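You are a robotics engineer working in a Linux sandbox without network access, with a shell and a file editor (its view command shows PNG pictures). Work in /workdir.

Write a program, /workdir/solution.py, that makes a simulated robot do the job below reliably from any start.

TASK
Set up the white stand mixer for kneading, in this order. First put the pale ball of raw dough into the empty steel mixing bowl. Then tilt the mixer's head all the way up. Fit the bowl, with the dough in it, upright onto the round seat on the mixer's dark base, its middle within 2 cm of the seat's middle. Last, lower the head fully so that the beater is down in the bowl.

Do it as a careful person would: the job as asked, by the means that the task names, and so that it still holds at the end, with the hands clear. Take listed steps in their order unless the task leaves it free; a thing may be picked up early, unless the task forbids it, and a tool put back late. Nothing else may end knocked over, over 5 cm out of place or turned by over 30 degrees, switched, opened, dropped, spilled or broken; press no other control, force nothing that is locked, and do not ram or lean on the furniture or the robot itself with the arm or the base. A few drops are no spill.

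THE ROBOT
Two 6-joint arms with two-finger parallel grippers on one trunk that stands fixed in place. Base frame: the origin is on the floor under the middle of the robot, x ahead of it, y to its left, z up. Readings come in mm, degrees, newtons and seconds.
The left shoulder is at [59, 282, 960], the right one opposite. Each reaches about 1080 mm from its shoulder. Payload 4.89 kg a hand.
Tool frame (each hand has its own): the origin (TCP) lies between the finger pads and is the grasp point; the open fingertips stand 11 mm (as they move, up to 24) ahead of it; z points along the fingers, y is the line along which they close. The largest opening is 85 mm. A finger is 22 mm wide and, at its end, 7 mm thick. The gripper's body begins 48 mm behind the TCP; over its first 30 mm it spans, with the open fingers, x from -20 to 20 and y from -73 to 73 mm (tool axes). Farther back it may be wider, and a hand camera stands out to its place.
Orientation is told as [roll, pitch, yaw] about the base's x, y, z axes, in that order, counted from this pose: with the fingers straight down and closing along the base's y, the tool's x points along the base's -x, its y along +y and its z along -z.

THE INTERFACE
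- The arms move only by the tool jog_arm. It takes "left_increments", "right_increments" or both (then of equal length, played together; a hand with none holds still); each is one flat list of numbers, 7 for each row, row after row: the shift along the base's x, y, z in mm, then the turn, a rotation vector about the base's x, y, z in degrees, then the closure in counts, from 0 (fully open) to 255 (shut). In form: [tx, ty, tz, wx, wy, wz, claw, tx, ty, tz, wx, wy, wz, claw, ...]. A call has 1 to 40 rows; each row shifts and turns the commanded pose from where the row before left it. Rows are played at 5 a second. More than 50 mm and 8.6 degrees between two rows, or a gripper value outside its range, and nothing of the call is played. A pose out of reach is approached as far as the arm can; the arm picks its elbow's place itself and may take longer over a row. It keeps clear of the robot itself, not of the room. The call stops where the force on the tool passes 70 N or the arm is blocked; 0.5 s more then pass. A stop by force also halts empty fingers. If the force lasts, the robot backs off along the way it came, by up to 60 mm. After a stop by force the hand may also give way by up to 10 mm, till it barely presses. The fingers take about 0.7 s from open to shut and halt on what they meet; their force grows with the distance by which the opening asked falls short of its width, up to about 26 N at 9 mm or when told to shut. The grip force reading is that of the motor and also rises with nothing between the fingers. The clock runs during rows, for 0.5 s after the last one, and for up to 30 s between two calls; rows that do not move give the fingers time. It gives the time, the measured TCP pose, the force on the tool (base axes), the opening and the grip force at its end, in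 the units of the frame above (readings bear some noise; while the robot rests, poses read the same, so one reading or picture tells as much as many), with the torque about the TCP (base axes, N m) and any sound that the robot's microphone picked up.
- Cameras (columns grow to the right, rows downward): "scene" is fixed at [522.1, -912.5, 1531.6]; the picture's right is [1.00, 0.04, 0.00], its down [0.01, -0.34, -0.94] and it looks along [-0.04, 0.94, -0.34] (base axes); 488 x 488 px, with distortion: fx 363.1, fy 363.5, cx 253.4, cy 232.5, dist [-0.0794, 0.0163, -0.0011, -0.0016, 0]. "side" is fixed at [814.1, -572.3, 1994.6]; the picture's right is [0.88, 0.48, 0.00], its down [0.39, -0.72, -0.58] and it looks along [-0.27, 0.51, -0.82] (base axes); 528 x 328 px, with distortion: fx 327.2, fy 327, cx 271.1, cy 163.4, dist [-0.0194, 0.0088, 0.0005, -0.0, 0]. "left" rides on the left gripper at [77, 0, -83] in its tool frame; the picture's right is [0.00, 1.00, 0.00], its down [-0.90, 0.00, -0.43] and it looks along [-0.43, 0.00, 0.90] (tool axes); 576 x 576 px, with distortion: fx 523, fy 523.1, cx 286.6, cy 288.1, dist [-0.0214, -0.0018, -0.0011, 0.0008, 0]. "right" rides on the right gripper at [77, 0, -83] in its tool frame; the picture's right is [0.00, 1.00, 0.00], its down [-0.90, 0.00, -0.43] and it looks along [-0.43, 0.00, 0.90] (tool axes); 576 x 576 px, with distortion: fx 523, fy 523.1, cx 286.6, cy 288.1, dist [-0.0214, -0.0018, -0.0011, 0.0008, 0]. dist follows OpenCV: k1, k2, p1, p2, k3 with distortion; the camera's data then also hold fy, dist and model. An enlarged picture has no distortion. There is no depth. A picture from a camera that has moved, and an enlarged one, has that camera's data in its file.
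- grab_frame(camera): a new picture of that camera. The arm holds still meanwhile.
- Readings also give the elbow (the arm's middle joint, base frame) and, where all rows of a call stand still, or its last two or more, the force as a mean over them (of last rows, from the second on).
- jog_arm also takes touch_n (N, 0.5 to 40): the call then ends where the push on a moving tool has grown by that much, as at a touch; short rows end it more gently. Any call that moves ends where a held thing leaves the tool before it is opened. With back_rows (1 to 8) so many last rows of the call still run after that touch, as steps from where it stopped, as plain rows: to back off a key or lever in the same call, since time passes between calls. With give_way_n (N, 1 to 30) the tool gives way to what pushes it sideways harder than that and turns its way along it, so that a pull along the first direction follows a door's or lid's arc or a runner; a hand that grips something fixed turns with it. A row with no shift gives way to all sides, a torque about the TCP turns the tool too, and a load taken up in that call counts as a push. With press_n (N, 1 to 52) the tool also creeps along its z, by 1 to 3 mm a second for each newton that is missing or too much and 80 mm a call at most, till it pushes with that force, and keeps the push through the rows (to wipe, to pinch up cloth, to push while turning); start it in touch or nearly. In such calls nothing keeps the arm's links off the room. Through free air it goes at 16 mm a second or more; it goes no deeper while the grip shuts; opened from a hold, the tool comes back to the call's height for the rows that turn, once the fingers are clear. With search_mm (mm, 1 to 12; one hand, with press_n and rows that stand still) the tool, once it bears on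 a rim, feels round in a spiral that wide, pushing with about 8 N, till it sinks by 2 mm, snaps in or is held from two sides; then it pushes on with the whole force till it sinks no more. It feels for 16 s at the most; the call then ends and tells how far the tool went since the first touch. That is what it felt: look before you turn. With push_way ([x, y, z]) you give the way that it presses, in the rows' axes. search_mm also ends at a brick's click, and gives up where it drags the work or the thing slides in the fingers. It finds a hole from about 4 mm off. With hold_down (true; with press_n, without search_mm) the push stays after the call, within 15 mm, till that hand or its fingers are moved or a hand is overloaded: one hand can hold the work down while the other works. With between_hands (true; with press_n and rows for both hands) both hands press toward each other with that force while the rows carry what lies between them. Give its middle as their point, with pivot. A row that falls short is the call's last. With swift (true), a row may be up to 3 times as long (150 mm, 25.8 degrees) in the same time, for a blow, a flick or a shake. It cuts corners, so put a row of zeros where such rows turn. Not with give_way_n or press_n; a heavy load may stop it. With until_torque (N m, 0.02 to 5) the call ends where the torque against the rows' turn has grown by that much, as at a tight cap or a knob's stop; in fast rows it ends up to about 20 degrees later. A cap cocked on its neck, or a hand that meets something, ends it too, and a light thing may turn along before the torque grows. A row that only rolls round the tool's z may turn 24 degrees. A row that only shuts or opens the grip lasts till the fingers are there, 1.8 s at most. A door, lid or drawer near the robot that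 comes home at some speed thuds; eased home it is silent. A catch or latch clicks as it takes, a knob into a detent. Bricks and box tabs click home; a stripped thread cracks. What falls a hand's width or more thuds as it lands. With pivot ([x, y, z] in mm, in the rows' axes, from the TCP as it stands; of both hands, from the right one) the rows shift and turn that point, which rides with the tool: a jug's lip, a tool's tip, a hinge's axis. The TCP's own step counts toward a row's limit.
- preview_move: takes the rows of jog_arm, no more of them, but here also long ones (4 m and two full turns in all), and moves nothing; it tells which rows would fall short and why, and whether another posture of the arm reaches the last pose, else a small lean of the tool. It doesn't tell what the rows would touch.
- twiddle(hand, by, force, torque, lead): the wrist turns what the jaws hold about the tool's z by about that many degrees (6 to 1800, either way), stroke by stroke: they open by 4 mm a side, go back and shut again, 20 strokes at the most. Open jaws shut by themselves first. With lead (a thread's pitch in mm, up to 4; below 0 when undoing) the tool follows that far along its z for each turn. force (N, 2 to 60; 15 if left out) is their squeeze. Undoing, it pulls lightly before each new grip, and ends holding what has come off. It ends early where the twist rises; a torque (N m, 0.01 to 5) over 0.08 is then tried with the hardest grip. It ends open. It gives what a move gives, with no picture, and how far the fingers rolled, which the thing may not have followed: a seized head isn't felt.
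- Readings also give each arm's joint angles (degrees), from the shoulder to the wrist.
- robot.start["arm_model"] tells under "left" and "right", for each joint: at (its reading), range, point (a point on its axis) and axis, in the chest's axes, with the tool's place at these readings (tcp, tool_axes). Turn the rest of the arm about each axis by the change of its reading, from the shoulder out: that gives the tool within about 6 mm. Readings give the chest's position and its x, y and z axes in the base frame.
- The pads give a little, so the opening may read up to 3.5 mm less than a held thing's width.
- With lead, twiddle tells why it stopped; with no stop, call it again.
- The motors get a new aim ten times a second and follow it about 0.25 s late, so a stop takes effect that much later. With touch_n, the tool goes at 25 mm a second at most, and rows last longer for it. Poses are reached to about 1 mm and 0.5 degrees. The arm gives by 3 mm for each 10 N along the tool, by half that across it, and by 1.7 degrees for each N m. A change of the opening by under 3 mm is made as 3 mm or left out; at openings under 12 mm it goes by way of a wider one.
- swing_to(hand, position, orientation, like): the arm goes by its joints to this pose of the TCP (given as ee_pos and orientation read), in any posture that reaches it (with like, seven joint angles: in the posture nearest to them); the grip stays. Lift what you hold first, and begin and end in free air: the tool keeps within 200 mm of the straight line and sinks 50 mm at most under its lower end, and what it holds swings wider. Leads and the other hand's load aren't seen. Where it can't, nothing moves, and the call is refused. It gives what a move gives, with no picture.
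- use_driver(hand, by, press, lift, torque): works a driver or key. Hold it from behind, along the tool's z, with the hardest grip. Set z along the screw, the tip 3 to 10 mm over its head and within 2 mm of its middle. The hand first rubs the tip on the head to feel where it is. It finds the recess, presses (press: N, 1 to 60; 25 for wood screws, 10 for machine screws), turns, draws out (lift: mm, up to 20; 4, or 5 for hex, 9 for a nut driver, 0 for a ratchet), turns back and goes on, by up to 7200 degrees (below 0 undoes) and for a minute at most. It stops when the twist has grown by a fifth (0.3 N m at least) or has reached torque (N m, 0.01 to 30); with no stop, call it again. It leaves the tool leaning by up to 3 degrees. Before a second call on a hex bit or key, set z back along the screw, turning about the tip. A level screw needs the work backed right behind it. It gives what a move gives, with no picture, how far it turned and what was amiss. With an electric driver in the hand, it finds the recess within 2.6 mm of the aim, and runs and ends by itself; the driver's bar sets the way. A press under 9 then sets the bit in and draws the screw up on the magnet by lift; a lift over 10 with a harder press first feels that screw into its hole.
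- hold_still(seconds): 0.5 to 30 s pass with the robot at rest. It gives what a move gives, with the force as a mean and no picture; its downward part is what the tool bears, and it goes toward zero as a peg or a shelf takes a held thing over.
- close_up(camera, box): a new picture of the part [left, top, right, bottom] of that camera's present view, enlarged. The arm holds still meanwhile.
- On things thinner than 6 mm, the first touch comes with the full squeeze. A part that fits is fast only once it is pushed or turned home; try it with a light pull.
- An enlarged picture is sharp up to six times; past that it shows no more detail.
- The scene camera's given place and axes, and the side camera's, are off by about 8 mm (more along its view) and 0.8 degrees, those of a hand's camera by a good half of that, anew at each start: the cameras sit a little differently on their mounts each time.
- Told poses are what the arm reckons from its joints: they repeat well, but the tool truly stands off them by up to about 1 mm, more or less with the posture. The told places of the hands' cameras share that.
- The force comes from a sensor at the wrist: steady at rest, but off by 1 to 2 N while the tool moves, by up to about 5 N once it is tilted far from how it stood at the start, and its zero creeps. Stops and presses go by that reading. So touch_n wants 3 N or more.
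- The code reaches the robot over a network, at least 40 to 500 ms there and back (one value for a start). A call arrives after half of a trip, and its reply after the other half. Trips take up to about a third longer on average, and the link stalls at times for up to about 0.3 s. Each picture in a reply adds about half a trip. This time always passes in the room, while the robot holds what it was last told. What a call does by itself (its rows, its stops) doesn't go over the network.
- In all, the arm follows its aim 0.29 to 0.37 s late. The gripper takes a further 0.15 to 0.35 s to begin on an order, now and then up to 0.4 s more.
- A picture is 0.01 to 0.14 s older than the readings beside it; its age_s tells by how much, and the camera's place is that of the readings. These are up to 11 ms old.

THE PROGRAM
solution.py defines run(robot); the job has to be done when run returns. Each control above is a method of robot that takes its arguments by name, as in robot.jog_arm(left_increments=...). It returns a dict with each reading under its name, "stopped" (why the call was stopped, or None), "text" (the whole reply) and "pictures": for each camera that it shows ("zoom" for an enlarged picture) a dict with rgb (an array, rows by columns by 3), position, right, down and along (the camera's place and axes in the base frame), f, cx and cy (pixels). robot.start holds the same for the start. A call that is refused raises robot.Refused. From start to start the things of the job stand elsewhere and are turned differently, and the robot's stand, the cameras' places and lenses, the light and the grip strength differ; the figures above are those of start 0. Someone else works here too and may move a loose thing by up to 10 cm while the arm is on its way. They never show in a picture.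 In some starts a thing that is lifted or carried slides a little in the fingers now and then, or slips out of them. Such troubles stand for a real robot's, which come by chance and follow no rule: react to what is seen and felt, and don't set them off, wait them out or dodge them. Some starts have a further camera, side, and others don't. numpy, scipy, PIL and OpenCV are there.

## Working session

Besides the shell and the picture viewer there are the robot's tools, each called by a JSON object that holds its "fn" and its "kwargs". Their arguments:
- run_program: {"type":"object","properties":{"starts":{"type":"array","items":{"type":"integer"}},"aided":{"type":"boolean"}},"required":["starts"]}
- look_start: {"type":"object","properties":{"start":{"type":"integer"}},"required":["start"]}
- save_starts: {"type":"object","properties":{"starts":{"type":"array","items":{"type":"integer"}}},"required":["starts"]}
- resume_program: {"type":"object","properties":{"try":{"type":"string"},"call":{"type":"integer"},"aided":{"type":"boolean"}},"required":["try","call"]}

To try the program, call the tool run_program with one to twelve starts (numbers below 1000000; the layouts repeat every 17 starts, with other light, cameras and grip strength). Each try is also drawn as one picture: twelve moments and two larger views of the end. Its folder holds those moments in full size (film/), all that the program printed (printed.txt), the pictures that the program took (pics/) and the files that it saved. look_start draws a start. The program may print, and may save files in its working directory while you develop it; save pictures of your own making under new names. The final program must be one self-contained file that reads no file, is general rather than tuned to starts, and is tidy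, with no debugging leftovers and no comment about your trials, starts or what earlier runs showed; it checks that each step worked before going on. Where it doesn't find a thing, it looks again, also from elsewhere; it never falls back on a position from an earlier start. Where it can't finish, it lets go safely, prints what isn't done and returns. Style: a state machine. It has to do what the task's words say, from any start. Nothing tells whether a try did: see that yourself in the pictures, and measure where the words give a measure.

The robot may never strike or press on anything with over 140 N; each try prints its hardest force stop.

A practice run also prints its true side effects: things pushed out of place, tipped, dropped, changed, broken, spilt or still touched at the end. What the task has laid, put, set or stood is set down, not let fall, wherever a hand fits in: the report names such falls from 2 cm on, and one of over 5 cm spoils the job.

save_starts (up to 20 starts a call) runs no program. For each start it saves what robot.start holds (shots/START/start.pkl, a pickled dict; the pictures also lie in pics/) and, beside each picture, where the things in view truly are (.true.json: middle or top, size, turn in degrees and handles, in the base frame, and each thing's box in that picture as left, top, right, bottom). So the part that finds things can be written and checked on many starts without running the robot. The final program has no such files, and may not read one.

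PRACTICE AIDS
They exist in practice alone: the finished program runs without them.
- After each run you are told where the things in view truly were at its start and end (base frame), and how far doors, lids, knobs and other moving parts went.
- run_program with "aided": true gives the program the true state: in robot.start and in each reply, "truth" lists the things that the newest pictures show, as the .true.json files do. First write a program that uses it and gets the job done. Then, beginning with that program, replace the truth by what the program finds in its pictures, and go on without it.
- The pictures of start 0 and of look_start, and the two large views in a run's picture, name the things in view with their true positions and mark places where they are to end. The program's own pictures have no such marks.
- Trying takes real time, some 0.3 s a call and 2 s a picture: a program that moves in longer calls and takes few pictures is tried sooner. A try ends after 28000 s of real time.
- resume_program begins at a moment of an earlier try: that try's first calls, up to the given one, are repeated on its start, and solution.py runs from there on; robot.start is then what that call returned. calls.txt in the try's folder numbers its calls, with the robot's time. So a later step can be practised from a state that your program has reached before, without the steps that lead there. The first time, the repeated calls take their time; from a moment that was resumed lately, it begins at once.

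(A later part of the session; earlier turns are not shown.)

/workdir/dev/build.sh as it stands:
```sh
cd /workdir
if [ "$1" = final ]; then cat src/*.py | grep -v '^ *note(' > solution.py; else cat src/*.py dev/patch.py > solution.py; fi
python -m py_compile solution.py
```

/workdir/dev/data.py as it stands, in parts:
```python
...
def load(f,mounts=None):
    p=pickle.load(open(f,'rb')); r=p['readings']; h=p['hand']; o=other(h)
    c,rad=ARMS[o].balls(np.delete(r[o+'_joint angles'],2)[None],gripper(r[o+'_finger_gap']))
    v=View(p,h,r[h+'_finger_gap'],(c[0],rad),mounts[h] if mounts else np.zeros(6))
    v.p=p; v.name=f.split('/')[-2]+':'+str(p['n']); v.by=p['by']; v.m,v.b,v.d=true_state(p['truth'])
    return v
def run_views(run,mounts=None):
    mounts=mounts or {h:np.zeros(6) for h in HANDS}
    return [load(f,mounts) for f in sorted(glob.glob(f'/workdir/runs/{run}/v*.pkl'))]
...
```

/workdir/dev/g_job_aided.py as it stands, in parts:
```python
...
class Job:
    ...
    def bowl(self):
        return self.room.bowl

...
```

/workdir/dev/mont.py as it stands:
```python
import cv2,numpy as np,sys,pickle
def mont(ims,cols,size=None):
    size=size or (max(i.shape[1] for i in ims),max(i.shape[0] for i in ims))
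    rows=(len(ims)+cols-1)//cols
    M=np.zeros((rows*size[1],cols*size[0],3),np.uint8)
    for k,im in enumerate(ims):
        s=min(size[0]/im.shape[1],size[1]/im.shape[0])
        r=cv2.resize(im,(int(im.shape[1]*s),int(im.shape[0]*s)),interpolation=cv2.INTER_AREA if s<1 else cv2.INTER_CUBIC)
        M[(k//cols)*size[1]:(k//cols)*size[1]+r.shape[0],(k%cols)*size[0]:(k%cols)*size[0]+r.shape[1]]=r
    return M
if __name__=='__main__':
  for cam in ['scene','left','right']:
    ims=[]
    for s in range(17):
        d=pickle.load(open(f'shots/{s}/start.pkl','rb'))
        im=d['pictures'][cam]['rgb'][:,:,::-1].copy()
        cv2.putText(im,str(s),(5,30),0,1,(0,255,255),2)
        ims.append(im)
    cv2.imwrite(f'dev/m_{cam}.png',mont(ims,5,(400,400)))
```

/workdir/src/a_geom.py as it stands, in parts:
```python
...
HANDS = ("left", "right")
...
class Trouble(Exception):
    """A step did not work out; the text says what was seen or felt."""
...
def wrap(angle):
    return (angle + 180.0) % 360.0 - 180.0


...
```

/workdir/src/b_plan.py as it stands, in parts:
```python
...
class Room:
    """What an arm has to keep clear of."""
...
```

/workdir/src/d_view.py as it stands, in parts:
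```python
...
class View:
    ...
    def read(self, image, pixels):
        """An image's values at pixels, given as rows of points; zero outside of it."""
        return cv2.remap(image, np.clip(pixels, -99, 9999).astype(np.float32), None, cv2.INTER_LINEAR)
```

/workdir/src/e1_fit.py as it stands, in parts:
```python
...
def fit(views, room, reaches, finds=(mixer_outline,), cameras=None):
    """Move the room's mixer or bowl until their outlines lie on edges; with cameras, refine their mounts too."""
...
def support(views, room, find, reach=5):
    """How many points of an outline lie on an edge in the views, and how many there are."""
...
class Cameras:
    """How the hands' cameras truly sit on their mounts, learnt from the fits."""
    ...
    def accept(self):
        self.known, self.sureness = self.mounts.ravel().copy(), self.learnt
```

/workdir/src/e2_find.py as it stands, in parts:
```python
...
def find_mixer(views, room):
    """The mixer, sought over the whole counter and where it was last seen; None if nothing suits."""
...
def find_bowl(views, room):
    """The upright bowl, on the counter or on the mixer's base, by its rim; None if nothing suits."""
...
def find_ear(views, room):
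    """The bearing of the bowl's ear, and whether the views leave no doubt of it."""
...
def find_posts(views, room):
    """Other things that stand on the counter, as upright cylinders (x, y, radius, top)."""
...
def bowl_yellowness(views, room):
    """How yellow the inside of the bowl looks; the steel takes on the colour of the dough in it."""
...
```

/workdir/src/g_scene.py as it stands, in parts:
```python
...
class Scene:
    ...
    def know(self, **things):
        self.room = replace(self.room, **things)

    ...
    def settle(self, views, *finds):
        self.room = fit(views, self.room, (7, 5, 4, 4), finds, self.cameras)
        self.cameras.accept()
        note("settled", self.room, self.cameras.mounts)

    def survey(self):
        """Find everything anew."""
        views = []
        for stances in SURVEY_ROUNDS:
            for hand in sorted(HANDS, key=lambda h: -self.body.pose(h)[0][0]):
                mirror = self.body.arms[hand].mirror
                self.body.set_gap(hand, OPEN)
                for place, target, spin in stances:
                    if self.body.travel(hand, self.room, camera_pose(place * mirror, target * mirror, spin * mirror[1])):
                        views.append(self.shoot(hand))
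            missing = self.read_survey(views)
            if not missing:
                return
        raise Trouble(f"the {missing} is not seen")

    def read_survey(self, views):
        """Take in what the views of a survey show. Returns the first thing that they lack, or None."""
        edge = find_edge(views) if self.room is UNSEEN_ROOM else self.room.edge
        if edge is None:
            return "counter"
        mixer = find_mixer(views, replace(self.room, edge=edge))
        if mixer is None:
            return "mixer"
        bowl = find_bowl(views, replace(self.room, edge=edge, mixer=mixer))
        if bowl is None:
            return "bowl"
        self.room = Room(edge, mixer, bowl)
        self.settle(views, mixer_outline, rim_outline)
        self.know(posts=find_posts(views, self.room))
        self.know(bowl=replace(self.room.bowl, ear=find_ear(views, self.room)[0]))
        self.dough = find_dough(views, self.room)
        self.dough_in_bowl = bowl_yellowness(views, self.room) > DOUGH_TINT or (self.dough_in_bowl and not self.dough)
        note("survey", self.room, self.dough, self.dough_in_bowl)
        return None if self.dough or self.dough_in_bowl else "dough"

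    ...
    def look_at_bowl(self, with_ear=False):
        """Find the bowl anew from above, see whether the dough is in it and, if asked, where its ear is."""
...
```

```bash
cd /workdir && cat src/h_job.py; cat dev/common.py dev/data.py dev/t9.py dev/vm.py
```

```text
# ---------------------------------------------------------------- the job

BAR_RADIUS = float(np.linalg.norm(GRIP_BAR - HINGE))
BAR_RISE = math.degrees(math.asin((GRIP_BAR - HINGE)[2] / BAR_RADIUS))
UP, DOWN = +1, -1

# Pushed harder than this at its upper stop, the mixer would tip; at the lower one the dough has to yield.
STOP_PUSH = {UP: 8.0, DOWN: 20.0}
TILT_WITHIN = 2.5

# The beater drags the bowl back a little as it comes down, so the bowl is set ahead of the seat's middle.
SEAT_AIM = SEAT + 3 * X
WELL_SEATED, SEATED = 11.0, 16.0

MAX_STEPS, MAX_TROUBLES = 40, 8


@dataclass
class Load:
    """Something that a hand has taken up: the opening that frees it, and its weight."""
    hand: str
    gap: float
    weight: float = 0.0


class Job:
    """The state machine: each state does one step, checks it, and names the next state."""

    def __init__(self, robot):
        self.robot = robot
        self.body = Body(robot)
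        self.scene = Scene(self.body)
        self.load = None
        self.seatings = 0

    @property
    def room(self):
        return self.scene.room

    @property
    def mixer(self):
        return self.room.mixer

    @property
    def bowl(self):
        return self.room.bowl

    def run(self):
        state, troubles = "survey", 0
        for _ in range(MAX_STEPS):
            note("STATE", state, self.body.readings["time"])
            try:
                state = getattr(self, state)()
            except (Trouble, self.robot.Refused) as trouble:
                print(f"{state}: {trouble}")
                note("TROUBLE", str(trouble)[:200], self.body.readings["time"])
                troubles += 1
                self.let_go()
                state = "survey"
            if state == "done":
                print("Done: the dough is in the bowl, the bowl on its seat and the head down.")
                return
            if troubles == MAX_TROUBLES:
                break
        print("Not done:", ", ".join(self.steps_left()) or "checking the result")

    def steps_left(self):
        """The steps that are still to do, in their order, by what was last seen."""
        if not self.scene.dough_in_bowl:
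            return ["put_dough", "raise_head", "seat_bowl", "lower_head"]
        if self.scene.off_seat() > SEATED:
            return ["raise_head"] * int(self.mixer.tilt < HEAD_UP - TILT_WITHIN) + ["seat_bowl", "lower_head"]
        return ["lower_head"] * int(self.mixer.tilt > TILT_WITHIN)

    def next_step(self):
        return (self.steps_left() + ["done"])[0]

    # -- states

    def survey(self):
        self.scene.survey()
        return self.next_step()

    def put_dough(self):
        plan = plan_dough_move(self.body.arms, self.room, self.scene.dough)
        if plan is None:
            return "make_room"
        hand, axes, entry = plan
        self.scene.park(other(hand), self.bowl.foot + 100 * Z)
        if not self.pick_dough(hand, axes):
            return "put_dough"
        self.bring_dough(hand, entry)
        self.scene.look_at_bowl()
        if not self.scene.dough_in_bowl:
            raise Trouble("the dough is not seen in the bowl")
        return self.next_step()

    def make_room(self):
        """Set the bowl where a hand with the dough can reach into it."""
        self.scene.look_at_bowl(with_ear=True)
        plan = plan_room_making(self.body.arms, self.room, self.scene.dough)
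        if plan is None:
            raise Trouble("there is no way to bring the dough into the bowl")
        self.carry_bowl(*plan)
        return "survey"

    def raise_head(self):
        self.scene.look_at_mixer()
        self.swing_head(UP)
        self.scene.look_at_mixer()
        if self.mixer.tilt < HEAD_UP - TILT_WITHIN:
            raise Trouble(f"the head is seen at {self.mixer.tilt:.0f} degrees only")
        return "seat_bowl"

    def seat_bowl(self):
        if self.scene.off_seat() > 3 * SEATED:
            self.scene.look_at_bowl(with_ear=True)
        plan = plan_bowl_move(self.body.arms, self.room, self.bowl, self.mixer.place(SEAT_AIM),
                              lambda goal: ear_clears_column(self.mixer, goal))
        if plan is None:
            raise Trouble("there is no way to bring the bowl to the seat")
        self.carry_bowl(*plan)
        self.seatings += 1
        self.scene.look_at_mixer(with_bowl=True)
        note("bowl off", self.mixer.local(self.bowl.foot) - SEAT)
        if self.scene.off_seat() > WELL_SEATED and self.seatings < 3:
            return "seat_bowl"
        return self.next_step()

    def lower_head(self):
        self.swing_head(DOWN)
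        self.scene.look_at_mixer(with_bowl=True)
        note("bowl off", self.mixer.local(self.bowl.foot) - SEAT)
        if self.mixer.tilt > TILT_WITHIN:
            raise Trouble(f"the head is still seen at {self.mixer.tilt:.0f} degrees")
        return self.next_step()

    # -- the dough

    def pick_dough(self, hand, axes):
        """Pinch the dough and lift it. Returns False, with nothing touched, if it is seen to have moved."""
        body, scene = self.body, self.scene
        body.set_gap(hand, OPEN)
        if not body.travel(hand, self.room, backed((scene.dough.place, axes), 150)):
            raise Trouble("there is no way to the dough")
        before, seen = scene.dough, find_dough([scene.shoot(hand)], self.room)
        note("dough near", seen)
        if seen is None or not seen.whole:
            raise Trouble("the dough is not seen under the hand")
        scene.dough = seen
        if np.linalg.norm(seen.place - before.place) > 15:
            return False
        grip = (seen.place + 3 * Z, axes)
        body.move(hand, [backed(grip, 50)])
        empty = body.resting_force(hand)
        body.feel(hand, grip, 22)
        self.take(hand, PINCH, GAP_DOUGH)
        body.move(hand, [backed(grip, 30), raised(grip, 80)], GENTLE)
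        self.weigh(empty, "dough")
        return True

    def bring_dough(self, hand, entry):
        """Carry the dough to the bowl and lay it on the bowl's bottom."""
        body, scene, arm = self.body, self.scene, self.body.arms[hand]
        way = plan_dough_carry(arm, self.room, body.aim[hand], (dough_entry(self.bowl, entry)[0], entry))
        if way is None:
            raise Trouble("there is no way to carry the dough to the bowl")
        body.move(hand, way[1:])
        for _ in range(3):
            if scene.follow_bowl([scene.shoot(other(hand))], other(hand)) < 12:
                break
            entries, gaps = plan_dough_entry(arm, self.room, self.bowl)
            entry = entries[0]
            if gaps[0] < 3 or not body.travel(hand, self.room, (dough_entry(self.bowl, entry)[0], entry), DOUGH_HELD):
                raise Trouble("the bowl has been moved out of reach")
        if not body.holds(hand):
            raise Trouble("the dough has left the fingers")
        above, mouth, bottom = ((place, entry) for place in dough_entry(self.bowl, entry))
        body.move(hand, [above, mouth], GENTLE)
        body.feel(hand, raised(bottom, -10), 6)
        note("dough down", body.pose(hand)[0], body.force(hand))
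        self.release()
        body.move(hand, [mouth, above], GENTLE)

    # -- the head

    def swing_head(self, way):
        """Take the head by its bar and bring it to its upper or lower stop."""
        body, scene = self.body, self.scene
        for grip in plan_bar_grips(body.arms, self.room)[:12]:
            hand = grip.hand
            scene.park(other(hand), self.mixer.place(150 * Z))
            body.set_gap(hand, GAP_BAR)
            if body.travel(hand, self.room, backed(grip.pose(self.mixer), 90)):
                break
        else:
            raise Trouble("no hand can reach the head's bar")
        note(grip)
        scene.check_mixer([scene.shoot(h) for h in HANDS])
        hold = grip.pose(self.mixer)
        body.move(hand, [backed(hold, 45)])
        empty = body.resting_force(hand)
        if body.feel(hand, hold, 6):
            body.move(hand, [backed(body.aim[hand], 4)], SLOW)
        body.set_gap(hand, 0)
        if not 6 < body.gap(hand) < 22:
            raise Trouble("the fingers did not close on the head's bar")
        self.follow_arc(grip, way, empty)
        body.set_gap(hand, GAP_BAR)
        body.move(hand, [backed(body.aim[hand], 30), backed(body.aim[hand], 90)], GENTLE)

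    def follow_arc(self, grip, way, empty):
        """Lead the bar round the hinge in small steps, yielding across the arc, until the stop is felt."""
        body, hand = self.body, grip.hand
        pushes, firm = [], 0
        for _ in range(120):
            bar = body.pose(hand)[0] - grip.pose(self.mixer)[0] + self.mixer.place(GRIP_BAR, head=True)
            rise = math.asin(np.clip((bar[2] - TOP - HINGE[2]) / BAR_RADIUS, -1, 1))
            tilt = math.degrees(rise) - BAR_RISE
            self.scene.know(mixer=replace(self.mixer, tilt=float(np.clip(tilt, 0, HEAD_UP))))
            if body.gap(hand) < 5:
                raise Trouble("the bar has left the fingers")
            outward = math.cos(rise) * self.mixer.forward + math.sin(rise) * Z
            onward = way * np.cross(outward, self.mixer.sideways)
            force = body.force(hand) - empty
            push, left = -force @ onward, HEAD_UP - tilt if way == UP else tilt
            note("  tilt %.1f push %.1f out %.1f side %.1f gap %.1f" % (tilt, push, force @ outward, force @ self.mixer.sideways, body.gap(hand)))
            firm = firm + 1 if left < 3.5 and push > min(pushes[-8:], default=0) + STOP_PUSH[way] else 0
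            if firm == 2 or left < -2.5 or push > 48:
                break
            pushes.append(push)
            step = 9.0 if left > 5.5 and push < 30 else 2.5
            shift = (step * onward + np.clip(force @ outward / 6, -4, 4) * outward
                     + np.clip(force @ self.mixer.sideways / 10, -2, 2) * self.mixer.sideways)
            ahead = replace(self.mixer, tilt=self.mixer.tilt + way * math.degrees(step / BAR_RADIUS))
            body.play(hand, densify([body.aim[hand], (body.aim[hand][0] + shift, grip.pose(ahead)[1])], 3.5)[1:])
        body.ease_off(hand, empty)
        if left > 5:
            raise Trouble(f"the head is stuck at {tilt:.0f} degrees")

    # -- the bowl

    def carry_bowl(self, grip, stations):
        """Pinch the bowl's rim, take it along the stations and set it down at the last."""
        body, scene, hand = self.body, self.scene, grip.hand
        note(grip, stations[-1])
        scene.park(other(hand), (stations[0].foot + stations[-1].foot) / 2 + 100 * Z)
        body.set_gap(hand, GAP_RIM)
        if not body.travel(hand, self.room, backed(grip.pose(self.bowl), 80)):
            raise Trouble("there is no way to the bowl's rim")
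        views = [scene.shoot(h) for h in HANDS]
        scene.check_mixer(views)
        if scene.follow_bowl(views, other(hand)) > 12:
            raise Trouble("the bowl has been moved")
        hold = grip.pose(self.bowl)
        body.move(hand, [backed(hold, 50)])
        empty = body.resting_force(hand)
        if body.feel(hand, hold, 6):
            raise Trouble("a finger has met the bowl's rim")
        self.take(hand, 0, GAP_RIM)
        if not 2 < body.gap(hand) < 16:
            raise Trouble("the fingers did not close on the bowl's rim")
        body.move(hand, [raised(hold, stations[1].z - stations[0].z)], SLOW)
        self.weigh(empty, "bowl")
        body.move(hand, [grip.pose(station) for station in stations[2:-1]], GENTLE)
        if not body.holds(hand):
            raise Trouble("the bowl has left the fingers")
        scene.know(bowl=stations[-2])
        scene.check_mixer([scene.shoot(other(hand))])
        if not self.set_down(stations[-2].z - stations[-1].z + 15):
            raise Trouble("the bowl finds nothing to stand on")
        self.release()
        scene.know(bowl=stations[-1])
        body.move(hand, [backed(body.aim[hand], 65)], GENTLE)

    # -- holding and letting go

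    def take(self, hand, gap, freeing_gap):
        self.body.set_gap(hand, gap)
        self.body.resting_force(hand)
        self.body.trail[hand] = []
        self.load = Load(hand, freeing_gap)

    def weigh(self, empty, name):
        hand = self.load.hand
        self.load.weight = (empty - self.body.resting_force(hand))[2]
        note(name, "weight", self.load.weight, self.body.gap(hand), self.body.readings[hand + "_grip_force"], self.body.readings[hand + "_ft_torque"])
        if self.load.weight < 1.5 or not self.body.holds(hand):
            raise Trouble(f"the {name} did not come up with the fingers")

    def set_down(self, reach):
        """Lower the load, by no more than reach, until its weight is off the hand. Returns whether it is."""
        body, hand = self.body, self.load.hand
        loaded = body.resting_force(hand)[2]
        if not body.feel(hand, raised(body.aim[hand], -reach), 4):
            return False
        for _ in range(16):
            if body.force(hand)[2] - loaded > self.load.weight - 1:
                break
            body.play(hand, [raised(body.aim[hand], -1.5)])
        note("  set down", _, body.pose(hand)[0], body.force(hand), body.readings[hand + "_ft_torque"], body.gap(hand))
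        return True

    def release(self):
        self.body.set_gap(self.load.hand, self.load.gap)
        self.load = None

    def let_go(self):
        """After a trouble: put a load back where it was taken, open the hands and draw them back."""
        body = self.body
        if self.load and body.holds(self.load.hand):
            hand = self.load.hand
            way_back = body.trail[hand][::-1]
            way_back = [pose for pose in way_back if np.linalg.norm(pose[0] - way_back[-1][0]) > 18]
            if way_back:
                body.play(hand, paced([body.aim[hand], *way_back], GENTLE)[1:])
                self.set_down(body.aim[hand][0][2] - TOP)
        if self.load:
            self.release()
        for hand in HANDS:
            if body.closure[hand] > counts(GAP_RIM):
                body.set_gap(hand, GAP_RIM)
            if body.closure[hand] > counts(OPEN) or body.clearance(hand, self.room) < 30:
                body.feel(hand, backed(body.aim[hand], 70), 10)


def run(robot):
    Job(robot).run()
import glob,json,pickle,sys
src=''.join(open(f).read() for f in sorted(glob.glob('/workdir/src/*.py')))
exec(compile(src,'all','exec')); note=lambda *a:None
np.set_printoptions(precision=1,suppress=True,linewidth=170)
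def things(s):
    seen={}
    for f in glob.glob(f'/workdir/shots/{s}/pics/*.true.json'):
        for t in json.load(open(f))['things']: seen[t['name']+('_top' if 'top' in t else '')]=t
    return seen
def from_truth(t):
    hd=t['stand mixer head']; d=np.array(hd['handles'][0])-hd['pivot']; f=bearing(d)
    c=np.array(hd['pivot'])+135*heading(f)
    b=t['mixer bowl']; e=b['yaw']; p=np.array(b['centre'])-18.3*heading(e)
    return Mixer(c[0],c[1],f,hd['now']),Bowl(p[0],p[1],b['foot_top_z'][0],e),np.array(t['ball of dough']['centre'])
def layout(s):
    st=pickle.load(open(f'/workdir/shots/{s%17}/start.pkl','rb'))
    m,b,d=from_truth(things(s%17))
    return st,m,b,d,d[0]-155
def kettle_boxes(d):
    x,y=d[0]+138,d[1]+838
    return (((x-92,y-92,900),(x+92,y+92,1165)),((x-18,y-142,960),(x+18,y,1130)))
exec(open('/workdir/dev/common.py').read())
import os
_st=pickle.load(open('/workdir/shots/0/start.pkl','rb')); ARMS={h:Arm(_st,h) for h in HANDS}
def true_state(t):
    hd=t['stand mixer head']; d=np.array(hd['handles'][0])-hd['pivot']; f=bearing(d)
    c=np.array(hd['pivot'])+135*heading(f); m=Mixer(c[0],c[1],f,hd['now'])
    b=t['mixer bowl']; p=np.array(b['centre']); e=bearing(np.array(b['handles'][0])-p); p=p-18.3*heading(e)
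    return m,Bowl(p[0],p[1],p[2]-75,e),np.array(t['ball of dough']['centre'])
def load(f,mounts=None):
    p=pickle.load(open(f,'rb')); r=p['readings']; h=p['hand']; o=other(h)
    c,rad=ARMS[o].balls(np.delete(r[o+'_joint angles'],2)[None],gripper(r[o+'_finger_gap']))
    v=View(p,h,r[h+'_finger_gap'],(c[0],rad),mounts[h] if mounts else np.zeros(6))
    v.p=p; v.name=f.split('/')[-2]+':'+str(p['n']); v.by=p['by']; v.m,v.b,v.d=true_state(p['truth'])
    return v
def run_views(run,mounts=None):
    mounts=mounts or {h:np.zeros(6) for h in HANDS}
    return [load(f,mounts) for f in sorted(glob.glob(f'/workdir/runs/{run}/v*.pkl'))]
RUNS=[os.path.basename(d) for d in sorted(glob.glob('/workdir/runs/*')) if os.path.exists(d+'/v01.pkl') and '/006_' not in d]
def show(v):
    im=np.clip(np.exp(v.colour)-10,0,255).astype(np.uint8)[:,:,::-1].copy()
    return im
sys.path.insert(0,'/workdir/dev')
from mont import mont
exec(open('/workdir/dev/data.py').read())
import time
for r in (sys.argv[1:] or RUNS):
    cams=Cameras(); vs=run_views(r,dict(zip(HANDS,cams.mounts)))[:4]; v=vs[-1]; t=time.time()
    edge=find_edge(vs); room=Room(edge); m=find_mixer(vs,room)
    if m is None: print(r,'NO MIXER'); continue
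    room=replace(room,mixer=m); b=find_bowl(vs,room)
    if b is None: print(r,'NO BOWL'); continue
    room=replace(room,bowl=b); s0=[np.divide(*support(vs,room,f,k)) for f,k in ((mixer_outline,8),(rim_outline,6))]
    room=fit(vs,room,(7,5,4,4),(mixer_outline,rim_outline),cams); cams.accept(); m,b=room.mixer,room.bowl
    A=np.arange(0,360,3); es=ear_scores(vs,room,A); d=find_dough(vs,room); posts=find_posts(vs,room)
    print(r[4:],'e%.0f'%(edge-v.d[0]+155),'m',np.array([m.x-v.m.x,m.y-v.m.y,wrap(m.facing-v.m.facing),m.tilt]),'b',b.foot-v.b.foot,'s%.2f %.2f'%tuple(s0),'ear',wrap(A[es.argmax()]),'%.1f'%es.max(),
      'd',d and (d.place-v.d)[:2],d and '%.0f %.0f r%.2f c%.2f'%(d.width,d.length,d.redness,d.contrast),'y%.2f'%bowl_yellowness(vs,room),[(np.array(p[:2])-v.d[:2]-[138,838 if p[2]>100 else -280]).round().astype(int).tolist() for p in posts],'%.0fs'%(time.time()-t),flush=True)
"montage of saved views: vm.py OUT COLS SIZE run:n,n ..."
import sys,pickle,cv2,numpy as np
sys.path.insert(0,'/workdir/dev')
from mont import mont
out,cols,sz=sys.argv[1],int(sys.argv[2]),int(sys.argv[3]); ims=[]
for a in sys.argv[4:]:
    r,ns=a.split(':')
    for n in ns.split(','):
        im=pickle.load(open(f'/workdir/runs/{r}/v{int(n):02d}.pkl','rb'))['rgb'][:,:,::-1].copy()
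        cv2.putText(im,f'{r}:{n}',(5,24),0,0.8,(0,255,255),2); ims.append(im)
cv2.imwrite(out,mont(ims,cols,(sz,sz)))
```

```bash
cd /workdir && nproc && cat > dev/t10.py <<'E'
exec(open('/workdir/dev/data.py').read())
for r in sys.argv[1:]:
    for v in run_views(r):
        print(v.name,v.hand,v.by[-3:],'tilt %.0f'%v.m.tilt,v.b.foot,'d',v.d)
E
python dev/t10.py 007_start0 007_start1 | cut -c1-170
```

```text
2
007_start0:1 left ['<module>', 'run', 'survey'] tilt -0 [615.7 219.  910. ] d [ 680. -350.  929.]
007_start0:2 left ['<module>', 'run', 'survey'] tilt -0 [615.7 219.  910. ] d [ 680. -350.  929.]
007_start0:3 right ['<module>', 'run', 'survey'] tilt -0 [615.7 219.  910. ] d [ 680. -350.  929.]
007_start0:4 right ['<module>', 'run', 'survey'] tilt -0 [615.7 219.  910. ] d [ 680. -350.  929.]
007_start0:5 right ['run', 'put_dough', 'pick_dough'] tilt -0 [615.7 219.  910. ] d [ 680. -350.  929.]
007_start0:6 left ['<module>', 'run', 'put_dough'] tilt -0 [615.7 219.  910. ] d [ 623.  219. 1113.]
007_start0:7 right ['put_dough', 'look_at_bowl', 'view'] tilt -0 [615.7 219.  910. ] d [632. 218. 951.]
007_start0:8 left ['put_dough', 'look_at_bowl', 'view'] tilt -0 [615.7 219.  910. ] d [632. 218. 951.]
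007_start0:9 left ['raise_head', 'look_at_mixer', 'view'] tilt -0 [615.7 219.  910. ] d [632. 218. 951.]
007_start0:10 right ['raise_head', 'look_at_mixer', 'view'] tilt -0 [615.7 219.  910. ] d [632. 218. 951.]
007_start0:11 right ['run', 'raise_head', 'swing_head'] tilt -0 [615.7 219.  910. ] d [632. 218. 951.]
007_start0:12 right ['raise_head', 'look_at_mixer', 'view'] tilt 50 [615.7 219.  910. ] d [632. 218. 951.]
007_start0:13 left ['raise_head', 'look_at_mixer', 'view'] tilt 50 [615.7 219.  910. ] d [632. 218. 951.]
007_start0:14 left ['seat_bowl', 'look_at_bowl', 'view'] tilt 50 [615.7 219.  910. ] d [632. 218. 951.]
007_start0:15 right ['seat_bowl', 'look_at_bowl', 'view'] tilt 50 [615.7 219.  910. ] d [632. 218. 951.]
007_start0:16 left ['run', 'seat_bowl', 'carry_bowl'] tilt 50 [615.7 219.  910. ] d [632. 218. 951.]
007_start0:17 right ['run', 'seat_bowl', 'carry_bowl'] tilt 50 [615.7 219.  910. ] d [632. 218. 951.]
007_start0:18 right ['run', 'seat_bowl', 'carry_bowl'] tilt 50 [609.7 220.1 959. ] d [ 625.  219. 1000.]
007_start0:19 right ['run', 'seat_bowl', 'carry_bowl'] tilt 50 [ 630.8 -104.6  959. ] d [ 637. -117. 1000.]
007_start0:20 left ['seat_bowl', 'look_at_mixer', 'view'] tilt 50 [ 628.7 -105.7  951. ] d [ 635. -120.  991.]
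007_start0:21 right ['seat_bowl', 'look_at_mixer', 'view'] tilt 50 [ 628.7 -105.7  951. ] d [ 635. -120.  991.]
007_start0:22 left ['seat_bowl', 'look_at_bowl', 'view'] tilt 50 [ 628.7 -105.7  951. ] d [ 635. -120.  991.]
007_start0:23 right ['seat_bowl', 'look_at_bowl', 'view'] tilt 50 [ 628.7 -105.7  951. ] d [ 635. -120.  991.]
007_start0:24 left ['run', 'seat_bowl', 'carry_bowl'] tilt 50 [ 628.7 -105.7  951. ] d [ 635. -120.  991.]
007_start0:25 right ['run', 'seat_bowl', 'carry_bowl'] tilt 50 [ 628.7 -105.7  951. ] d [ 635. -120.  991.]
007_start0:26 right ['run', 'seat_bowl', 'carry_bowl'] tilt 50 [ 619.4 -106.9  964. ] d [ 623. -120. 1004.]
007_start0:27 right ['run', 'seat_bowl', 'carry_bowl'] tilt 50 [ 621.3 -111.   964. ] d [ 625. -124. 1004.]
007_start0:28 left ['seat_bowl', 'look_at_mixer', 'view'] tilt 50 [ 624.6 -111.3  951. ] d [ 629. -126.  990.]
007_start0:29 right ['seat_bowl', 'look_at_mixer', 'view'] tilt 50 [ 624.6 -111.3  951. ] d [ 629. -126.  990.]
007_start0:30 left ['seat_bowl', 'look_at_bowl', 'view'] tilt 50 [ 624.6 -111.3  951. ] d [ 629. -126.  990.]
007_start0:31 right ['seat_bowl', 'look_at_bowl', 'view'] tilt 50 [ 624.6 -111.3  951. ] d [ 629. -126.  990.]
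007_start0:32 left ['run', 'seat_bowl', 'carry_bowl'] tilt 50 [ 624.6 -111.3  951. ] d [ 629. -126.  990.]
007_start0:33 right ['run', 'seat_bowl', 'carry_bowl'] tilt 50 [ 624.6 -111.3  951. ] d [ 629. -126.  990.]
007_start0:34 right ['run', 'seat_bowl', 'carry_bowl'] tilt 50 [629.7 -99.2 953. ] d [ 635. -109.  993.]
007_start0:35 right ['run', 'seat_bowl', 'carry_bowl'] tilt 50 [636.9 -97.1 953. ] d [ 641. -107.  993.]
007_start0:36 left ['seat_bowl', 'look_at_mixer', 'view'] tilt 50 [ 633.1 -110.5  951. ] d [ 639. -125.  990.]
007_start0:37 right ['seat_bowl', 'look_at_mixer', 'view'] tilt 50 [ 633.1 -110.5  951. ] d [ 639. -125.  990.]
007_start0:38 right ['run', 'lower_head', 'swing_head'] tilt 50 [ 633.1 -110.5  951. ] d [ 639. -125.  990.]
007_start0:39 right ['lower_head', 'look_at_mixer', 'view'] tilt 0 [ 638.3 -111.4  951. ] d [ 648. -127.  986.]
007_start0:40 left ['lower_head', 'look_at_mixer', 'view'] tilt 0 [ 638.3 -111.4  951. ] d [ 648. -127.  986.]
007_start1:1 left ['<module>', 'run', 'survey'] tilt -0 [624.7  58.  910. ] d [ 680. -450.  929.]
007_start1:2 left ['<module>', 'run', 'survey'] tilt -0 [624.7  58.  910. ] d [ 680. -450.  929.]
007_start1:3 right ['<module>', 'run', 'survey'] tilt -0 [624.7  58.  910. ] d [ 680. -450.  929.]
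007_start1:4 right ['<module>', 'run', 'survey'] tilt -0 [624.7  58.  910. ] d [ 680. -450.  929.]
007_start1:5 right ['run', 'put_dough', 'pick_dough'] tilt -0 [624.7  58.  910. ] d [ 680. -450.  929.]
007_start1:6 left ['<module>', 'run', 'put_dough'] tilt -0 [624.7  58.  910. ] d [ 629.   59. 1112.]
007_start1:7 right ['put_dough', 'look_at_bowl', 'view'] tilt -0 [624.7  58.  910. ] d [637.  58. 948.]
007_start1:8 left ['put_dough', 'look_at_bowl', 'view'] tilt -0 [624.7  58.  910. ] d [637.  58. 948.]
007_start1:9 left ['raise_head', 'look_at_mixer', 'view'] tilt -0 [624.7  58.  910. ] d [637.  58. 948.]
007_start1:10 right ['raise_head', 'look_at_mixer', 'view'] tilt -0 [624.7  58.  910. ] d [637.  58. 948.]
007_start1:11 right ['run', 'raise_head', 'swing_head'] tilt -0 [624.7  58.  910. ] d [637.  58. 948.]
007_start1:12 right ['raise_head', 'look_at_mixer', 'view'] tilt 50 [624.7  58.  910. ] d [637.  58. 948.]
007_start1:13 left ['raise_head', 'look_at_mixer', 'view'] tilt 50 [624.7  58.  910. ] d [637.  58. 948.]
007_start1:14 left ['seat_bowl', 'look_at_bowl', 'view'] tilt 50 [624.7  58.  910. ] d [637.  58. 948.]
007_start1:15 right ['seat_bowl', 'look_at_bowl', 'view'] tilt 50 [624.7  58.  910. ] d [637.  58. 948.]
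007_start1:16 right ['run', 'seat_bowl', 'carry_bowl'] tilt 50 [624.7  58.  910. ] d [637.  58. 948.]
007_start1:17 left ['run', 'seat_bowl', 'carry_bowl'] tilt 50 [624.7  58.  910. ] d [637.  58. 948.]
007_start1:18 left ['run', 'seat_bowl', 'carry_bowl'] tilt 50 [618.8  61.4 955. ] d [628.  61. 993.]
007_start1:19 left ['run', 'seat_bowl', 'carry_bowl'] tilt 50 [ 938.8 -260.5  955. ] d [ 948. -262.  994.]
007_start1:20 right ['seat_bowl', 'look_at_mixer', 'view'] tilt 50 [ 941.7 -262.3  951. ] d [ 954. -262.  989.]
007_start1:21 left ['seat_bowl', 'look_at_mixer', 'view'] tilt 50 [ 941.7 -262.3  951. ] d [ 954. -262.  989.]
007_start1:22 right ['run', 'lower_head', 'swing_head'] tilt 50 [ 941.7 -262.3  951. ] d [ 954. -262.  989.]
007_start1:23 right ['lower_head', 'look_at_mixer', 'view'] tilt 0 [ 942.7 -258.5  951. ] d [ 956. -251.  984.]
007_start1:24 left ['lower_head', 'look_at_mixer', 'view'] tilt 0 [ 942.7 -258.5  951. ] d [ 956. -251.  984.]
```

```bash
cd /workdir && export OMP_NUM_THREADS=1 OPENBLAS_NUM_THREADS=1; ls runs | grep -E '^00[78]_' | xargs -P 4 -n 4 python dev/t9.py 2>&1 | cut -c1-200
```

```text
start37 e-5 m [ 1.5 -3.9 -0.2 -0.2] b [ 0.6 -2.1  0. ] s0.74 0.66 ear -93.0 0.4 d [-4. -1.] 111 124 r0.06 c0.48 y-0.02 [[4, 2], [-27, 36]] 5s
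start183 e5 m [ 2.3  1.7 -0.2 -0.2] b [0.4 2.4 0. ] s0.77 0.63 ear 0.0 0.1 d [-2.7  1.6] 116 119 r0.06 c0.54 y-0.01 [[2, 10], [-38, 73]] 7s
start109 e-8 m [-0.1  1.3  0.3 -0.2] b [1.  2.4 0. ] s0.52 0.60 ear 0.0 2.6 d [-4.6  2.3] 116 120 r0.06 c0.40 y-0.01 [[-8, 2], [-64, 30]] 8s
start0 e5 m [ 0.9 -1.5 -0.1 -0.1] b [1.2 0.7 0. ] s0.61 0.56 ear 0.0 4.2 d [-2.1  2.5] 110 127 r0.05 c0.41 y-0.01 [[4, 7], [-38, 20]] 8s
start55 e10 m [ 1.7  0.1 -0.  -0. ] b [ 2.3 -0.3  0. ] s0.69 0.75 ear -75.0 1.0 d [-0.4  1.9] 110 125 r0.05 c0.41 y-0.01 [[4, 4], [-45, 17]] 7s
start19 e2 m [ 3.  -2.6 -0.1 -0.1] b [1.6 0.1 0. ] s0.67 0.54 ear 0.0 1.5 d [-0.9 -1.2] 111 124 r0.05 c0.50 y-0.01 [[4, 2], [-41, 13]] 6s
start128 e0 m [ 0.1 -2.  -0.4 -0.3] b [ 0.6 -0.9  0. ] s0.74 0.63 ear 117.0 0.5 d [-6.6  0.3] 112 120 r0.06 c0.54 y-0.01 [[0, 4], [-27, 65]] 6s
start1 e0 m [ 0.6  0.9 -0.1 -0.2] b [-0.5  1.9  0. ] s0.78 0.54 ear 0.0 2.7 d [-5.4  2.1] 114 119 r0.06 c0.53 y-0.02 [[-6, 7], [-37, 65]] 7s
start73 e0 m [ 0.5 -0.1 -0.1 -0.1] b [ 0.2 -1.   0. ] s0.74 0.53 ear 0.0 2.4 d [-7.1  1.9] 112 120 r0.06 c0.53 y-0.01 [[0, 10], [-32, 60]] 7s
start147 e0 m [ 0.5 -0.3 -0.1  0.1] b [-1.  -0.1  0. ] s0.71 0.64 ear 0.0 3.8 d [-3.3  2.3] 112 124 r0.06 c0.40 y-0.01 [[2, 2], [-48, 17]] 6s
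start201 e2 m [ 0.  -0.2  0.  -0.2] b [-1.5 -0.2  0. ] s0.75 0.61 ear 0.0 1.7 d [-2.2  2.7] 110 126 r0.04 c0.39 y-0.01 [[2, 2], [-46, 15]] 8s
start10 e-5 m [-0.1 -0.6  0.2 -0.2] b [-2.4 -0.1  0. ] s0.70 0.57 ear 0.0 4.2 d [-3.9  1.5] 111 124 r0.06 c0.49 y-0.01 [[2, 10], [-33, 43]] 5s
start165 e-2 m [ 1.   0.9  0.1 -0.2] b [-1.2  0.5  0. ] s0.83 0.70 ear 0.0 1.4 d [-5.   2.4] 113 120 r0.06 c0.45 y-0.01 [[2, 4], [-78, 29]] 6s
start91 e2 m [ 1.  -0.8 -0.1 -0.1] b [0.2 1.8 0. ] s0.79 0.77 ear 0.0 4.2 d [-3.1  2. ] 112 124 r0.06 c0.43 y-0.01 [[7, 2], [-48, 17]] 7s
start220 e-2 m [ 0.1  1.8  0.1 -0.2] b [-3.3  0.6  0. ] s0.76 0.65 ear 3.0 0.3 d [-3.   3.1] 112 119 r0.06 c0.44 y-0.01 [[0, 4], [-38, 15]] 6s
start8 e0 m [ 0.8 -6.  -0.6 -0.1] b [ 0.9 -2.7  0. ] s0.69 0.59 ear 0.0 3.3 d [-5.2 -1.4] 111 125 r0.07 c0.43 y-0.01 [[7, -3], [-56, 16]] 5s
```

```bash
cd /workdir && export OMP_NUM_THREADS=1 OPENBLAS_NUM_THREADS=1; cat > dev/t10.py <<'E'
"later views: find_mixer / find_bowl / ear / yellowness"
exec(open('/workdir/dev/data.py').read())
import time
for r in sys.argv[1:]:
    cams=Cameras(); vs=run_views(r,dict(zip(HANDS,cams.mounts))); v=vs[3]
    room=Room(v.d[0]-155); room=replace(room,mixer=find_mixer(vs[:4],room)); room=replace(room,bowl=find_bowl(vs[:4],room))
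    room=fit(vs[:4],room,(7,5,4,4),(mixer_outline,rim_outline),cams); cams.accept()
    groups=[]
    for v in vs[4:]:
        if groups and groups[-1][-1].by==v.by and v.by[-1]=='view' and len(groups[-1])<2: groups[-1].append(v)
        else: groups.append([v])
    for g in groups:
        v=g[-1]; t=time.time()
        room=replace(room,mixer=replace(v.m,x=v.m.x+4,y=v.m.y-3),bowl=v.b)
        m=find_mixer(g,room); sm=support(g,replace(room,mixer=m or v.m,bowl=None),mixer_outline,8)
        b=find_bowl(g,replace(room,mixer=v.m)); sb=support(g,replace(room,mixer=v.m,bowl=b or v.b),rim_outline,6)
        rr=replace(room,mixer=v.m,bowl=b or v.b); e,sure=find_ear(g,rr)
        print([x.name.split(':')[1] for x in g],v.by[-2][:9],'t%.0f'%v.m.tilt,'m',m and np.array([m.x-v.m.x,m.y-v.m.y,wrap(m.facing-v.m.facing),m.tilt-v.m.tilt]),'%.0f/%.0f'%sm,'b',b and b.foot-v.b.foot,'%.0f/%.0f'%sb,'ear %.0f'%wrap(e-v.b.ear),sure,'y%.2f'%bowl_yellowness(g,rr),flush=True)
E
(python dev/t10.py 007_start0 > /tmp/a.txt 2>&1 & python dev/t10.py 007_start1 007_start8 007_start10 > /tmp/b.txt 2>&1; wait); cat /tmp/a.txt /tmp/b.txt | tr -s ' ' | cut -c1-150
```

```text
['5'] put_dough t-0 m None 36/74 b None 0/0 ear -180 False y0.00
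['6'] run t-0 m [ 0.2 -1.1 0.4 -0.3] 103/146 b [-0.9 -0.9 0. ] 92/107 ear -150 False y0.11
['7', '8'] look_at_b t-0 m [-0.3 -0.3 0.7 0. ] 103/131 b [-0.1 -0.7 0. ] 193/240 ear 0 False y0.12
['9', '10'] look_at_m t-0 m [ 1. -1.3 0.1 -0.1] 529/645 b [ 1.8 -1.1 0. ] 124/170 ear 3 True y0.06
['11'] raise_hea t-0 m [2. 0.5 0.4 0.2] 240/293 b None 0/0 ear -180 False y0.00
['12', '13'] look_at_m t50 m [ 1. -0.5 -0. -0. ] 579/753 b [ 1.7 -1.3 0. ] 126/167 ear 0 False y0.05
['14', '15'] look_at_b t50 m [ -0.2 1.3 0.8 -50. ] 75/100 b [ 0.1 -0.6 0. ] 194/240 ear 0 True y0.13
['16'] seat_bowl t50 m None 0/0 b [-0.9 -1.1 0. ] 33/38 ear 78 False y0.15
['17'] seat_bowl t50 m [-0.1 -1.1 -0.2 0.4] 164/283 b [-6.1 -1.9 0. ] 57/74 ear -159 False y0.04
['18'] seat_bowl t50 m [ 0.1 -1.1 -0.2 0.4] 163/283 b [ 44.5 98.4 -49. ] 43/63 ear 1 False y0.06
['19'] seat_bowl t50 m [-0.2 -1.6 0.1 0.4] 139/283 b [ 7.1 15.7 -8. ] 58/111 ear -3 True y0.12
['20', '21'] look_at_m t50 m [ 0.9 -0.5 -0.1 -0. ] 474/751 b [ 0.5 -1.7 0. ] 166/240 ear -0 True y0.14
['22', '23'] look_at_b t50 m [-0.4 -0.4 0. -0. ] 245/466 b [ 0.7 -0.6 0. ] 172/240 ear -0 True y0.13
['24'] seat_bowl t50 m [-53.8 -3.1 -0.2 -32.5] 90/158 b None 31/35 ear -150 True y0.18
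['25'] seat_bowl t50 m [-1.6 -2. -0.4 0.5] 132/284 b [ 0.1 -3.8 0. ] 99/120 ear -0 True y0.13
['26'] seat_bowl t50 m [-1.6 -2.1 -0.4 0.6] 136/284 b [ 9.7 1.9 -13. ] 67/102 ear -3 True y0.14
['27'] seat_bowl t50 m [-1.7 -1.9 -0.4 0.5] 134/283 b [ 9.7 1.6 -13. ] 65/101 ear -3 True y0.14
['28', '29'] look_at_m t50 m [ 0.4 -0.6 -0.1 0.1] 473/753 b [-0.1 -1.5 0. ] 169/240 ear 0 True y0.13
['30', '31'] look_at_b t50 m [-0.3 -0.4 0.2 0.1] 245/468 b [-0.3 -0.9 0. ] 158/240 ear 0 True y0.13
['32'] seat_bowl t50 m [ 36.1 2.4 -0.2 -49.9] 64/111 b None 24/37 ear -165 True y0.20
['33'] seat_bowl t50 m [-0.8 -2.5 0.1 0.4] 129/281 b [-1. -4.1 0. ] 98/120 ear 0 True y0.12
['34'] seat_bowl t50 m [-0.8 -3.5 0.5 1.5] 133/281 b [ 5. -16.4 -2. ] 57/104 ear -9 True y0.11
['35'] seat_bowl t50 m [-0.6 -2. -0.1 0.8] 134/281 b [ 3.9 -16.9 -2. ] 58/104 ear -9 True y0.10
['36', '37'] look_at_m t50 m [ 0.8 -0.5 0.1 -0. ] 487/752 b [ 0.4 -1.2 0. ] 171/240 ear -2 True y0.13
['38'] lower_hea t50 m [ 0.2 0.9 -0.2 0.1] 232/256 b None 0/0 ear -116 False y0.00
['39', '40'] look_at_m t0 m [ 0.5 -1. 0.1 -0. ] 474/660 b [ 1.9 -0. 0. ] 124/159 ear -1 True y0.09
['5'] put_dough t-0 m None 0/0 b None 0/0 ear -180 False y0.00
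['6'] run t-0 m [ 0.3 2.2 -0.4 0.1] 102/142 b [-2.2 5.3 0. ] 72/116 ear -3 True y0.00
['7', '8'] look_at_b t-0 m None 40/57 b [-1. 1.8 0. ] 188/240 ear 0 False y0.09
['9', '10'] look_at_m t-0 m [ 0.9 1.7 0.1 -0.2] 528/613 b [1. 3.4 0. ] 43/50 ear 0 True y0.00
['11'] raise_hea t-0 m [ 0.3 1.9 -2.4 -0.2] 136/166 b None 0/0 ear -180 False y0.00
['12', '13'] look_at_m t50 m [ 0.8 2. -0.1 -0.1] 555/682 b [-1.2 2.4 0. ] 38/46 ear 0 True y-0.04
['14', '15'] look_at_b t50 m None 39/55 b [-1.3 1.6 0. ] 188/240 ear 0 False y0.09
['16'] seat_bowl t50 m None 0/0 b [1.3 1.2 0. ] 31/34 ear -156 False y0.16
['17'] seat_bowl t50 m [ 2.4 0.1 -0.2 -0.1] 104/142 b [-2.1 2.7 0. ] 67/88 ear 0 True y0.05
['18'] seat_bowl t50 m [ 1.4 0.7 -0.4 0. ] 100/142 b [ 37.9 -42. -45. ] 49/90 ear -2 True y0.10
['19'] seat_bowl t50 m [-0.4 3.1 -0.1 0.2] 88/136 b [-232.1 -208.4 -45. ] 65/120 ear 19 False y0.26
['20', '21'] look_at_m t50 m [ 0.6 2.2 -0.1 -0.1] 457/681 b [-1. 3.2 0. ] 165/222 ear 113 False y0.10
['22'] lower_hea t50 m [-1.3 0.6 1.5 -0.1] 145/163 b None 0/0 ear 179 False y0.00
['23', '24'] look_at_m t0 m [ 0.4 1.4 0.1 -0.1] 435/608 b [0.7 3.6 0. ] 112/132 ear 112 True y0.09
['5'] put_dough t-0 m None 0/0 b None 0/0 ear -180 False y0.00
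['6'] run t-0 m [ 3.7 -9.9 -0.9 0.3] 127/172 b [ 1. -5.1 0. ] 68/108 ear 0 True y0.04
['7', '8'] look_at_b t-0 m [ 0.9 -5.5 -0.9 0. ] 68/95 b [-0.6 -4.1 0. ] 158/240 ear -159 False y0.12
['9', '10'] look_at_m t-0 m [-0.9 -3.6 -0.9 0.2] 506/673 b [ 0.6 -4. 0. ] 74/94 ear 0 True y0.12
['11'] raise_hea t-0 m [-2.6 0.5 0.2 -0.5] 207/266 b None 0/0 ear -180 False y0.00
['12', '13'] look_at_m t50 m [-2.2 -4.2 -0.5 0. ] 544/773 b [ 0.4 -3.9 0. ] 75/93 ear 0 True y0.12
['14', '15'] look_at_b t50 m [ 0.7 -5.9 -0.9 -50. ] 64/90 b [-0.5 -4.1 0. ] 151/240 ear 162 False y0.12
['16'] seat_bowl t50 m None 0/1 b None 17/32 ear -165 False y0.14
['17'] seat_bowl t50 m [-2.3 -7.7 -0.3 0.2] 180/216 b [ 0.9 -11. 0. ] 71/87 ear 0 True y0.11
['18'] seat_bowl t50 m [-2.4 -7.7 -0.3 0.2] 180/216 b [ 177.4 -147.6 -58. ] 67/120 ear 108 False y0.03
['19'] seat_bowl t50 m [-2.8 -7.9 -0.3 0.3] 164/219 b [-78.3 146.8 -58. ] 40/72 ear -159 True y0.04
['20', '21'] look_at_m t50 m [-2.3 -3.6 -0.4 0. ] 478/769 b [-2.7 -6.3 0. ] 168/237 ear 99 False y0.09
['22', '23'] look_at_b t50 m [-2.5 -3. 0. -0.3] 244/477 b [-2.1 -5.9 0. ] 148/238 ear 108 True y0.08
['24'] seat_bowl t50 m None 48/175 b [-5.5 -0. 0. ] 31/36 ear 159 False y0.16
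['25'] seat_bowl t50 m [-2.9 -8.4 -0.4 0.2] 155/220 b [ -4.7 -17.9 0. ] 78/95 ear 105 False y0.06
['26'] seat_bowl t50 m [-2.6 -8.4 -0.4 0.2] 168/220 b [ 37.9 32.9 -24. ] 63/79 ear -9 False y0.07
['27'] seat_bowl t50 m [-2.7 -8.4 -0.4 0.2] 167/220 b [ 37.8 32.6 -24. ] 58/74 ear -9 False y0.06
['28', '29'] look_at_m t50 m [-2.6 -3.9 -0.4 0. ] 476/772 b [-3.5 -7. 0. ] 158/228 ear -103 False y0.09
['30'] lower_hea t50 m [-2.5 0. -0. -0.9] 156/177 b None 0/0 ear 176 False y0.00
['5'] put_dough t-0 m None 0/0 b None 0/0 ear -180 False y0.00
['6'] run t-0 m [-0.5 1.1 1.4 0.4] 71/99 b [-0.1 -0.9 0. ] 80/112 ear 0 True y0.06
['7', '8'] look_at_b t-0 m None 37/50 b [-2.2 -1.8 0. ] 173/240 ear -156 False y0.13
['9', '10'] look_at_m t-0 m [-2. -0. 0.3 -0. ] 580/666 b [-3.9 -1.6 0. ] 62/79 ear 0 True y0.08
['11'] raise_hea t-0 m [1.3 2.5 0.3 0.1] 240/293 b None 0/0 ear -180 False y0.00
```

```bash
cd /workdir && python dev/vm.py /tmp/m.png 3 400 007_start1:20,23,14 007_start8:22,14,15 && python - <<'E'
import pickle
for r,n in (('007_start1',20),('007_start8',22),('007_start0',22)):
    print(pickle.load(open(f'runs/{r}/v{n}.pkl','rb'))['truth']['mixer bowl'])
E
```

```text
{'name': 'mixer bowl', 'centre': [960.0, -262.0, 1026.0], 'size': [237.0, 200.0, 150.0], 'yaw': 1.0, 'tilt': 0, 'foot_top_z': [951.0, 1101.0], 'handles': [[1072.0, -260.0, 1051.0]]}
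{'name': 'mixer bowl', 'centre': [961.0, 97.0, 1026.0], 'size': [237.0, 200.0, 150.0], 'yaw': 3.0, 'tilt': 0, 'foot_top_z': [951.0, 1101.0], 'handles': [[1072.0, 102.0, 1051.0]]}
{'name': 'mixer bowl', 'centre': [637.0, -122.0, 1026.0], 'size': [237.0, 200.0, 150.0], 'yaw': -63.0, 'tilt': 0, 'foot_top_z': [951.0, 1101.0], 'handles': [[688.0, -222.0, 1051.0]]}
```

View /tmp/m.png

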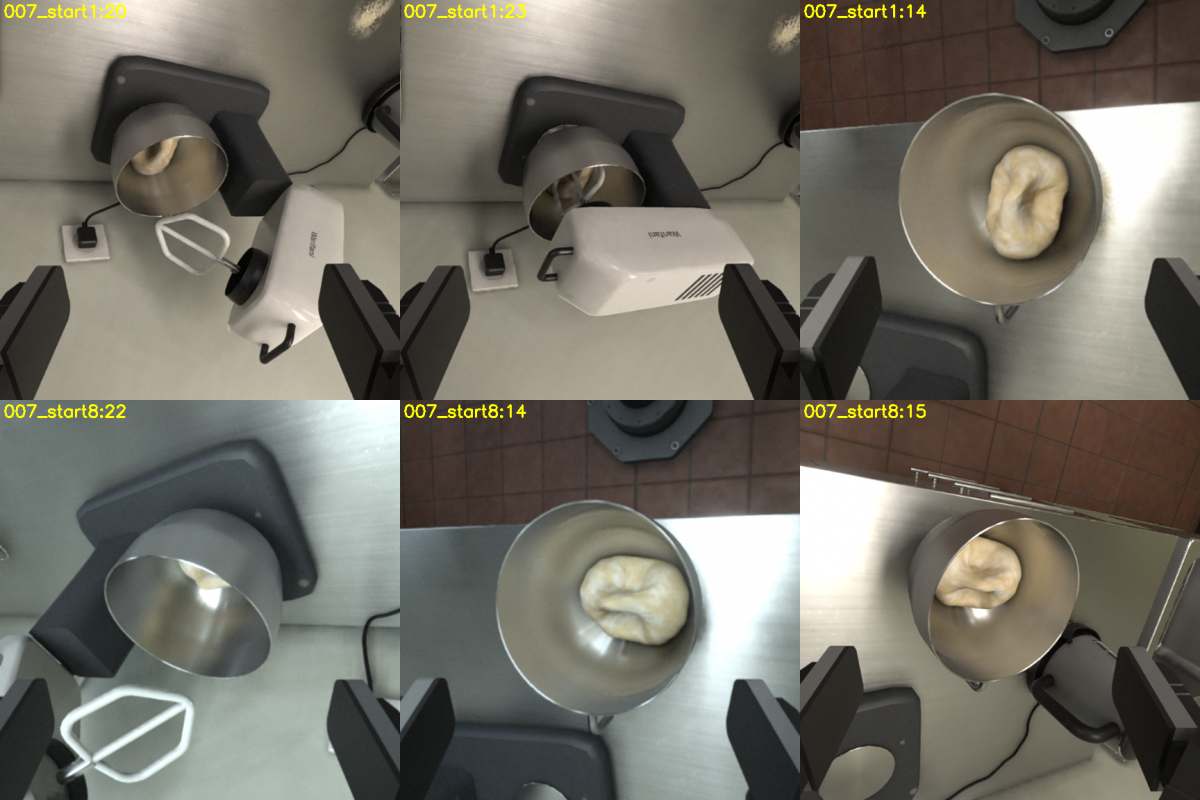

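```bash
cd /workdir && python - <<'E'
import re
p='src/g_scene.py'; s=open(p).read()
s=s.replace('''            missing = self.read_survey(views)
            if not missing:
                return
        raise Trouble(f"the {missing} is not seen")
''','''            missing = self.read_survey(views)
            if missing == "dough":
                self.look_at_bowl()
            if not missing or missing == "dough" and self.dough_in_bowl:
                return
        raise Trouble(f"the {missing} is not seen")
''')
s=s.replace('''        self.room = Room(edge, mixer, bowl)
        self.settle(views, mixer_outline, rim_outline)
        self.know(posts=find_posts(views, self.room))
        self.know(bowl=replace(self.room.bowl, ear=find_ear(views, self.room)[0]))
''','''        unmoved = self.room.bowl and np.linalg.norm(bowl.foot - self.room.bowl.foot) < 25
        self.room = Room(edge, mixer, bowl)
        self.settle(views, mixer_outline, rim_outline)
        self.know(posts=find_posts(views, self.room))
        if not unmoved:
            self.know(bowl=replace(self.room.bowl, ear=find_ear(views, self.room)[0]))
''')
open(p,'w').write(s)
E
sh dev/build.sh
```

```text
(no output)
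```

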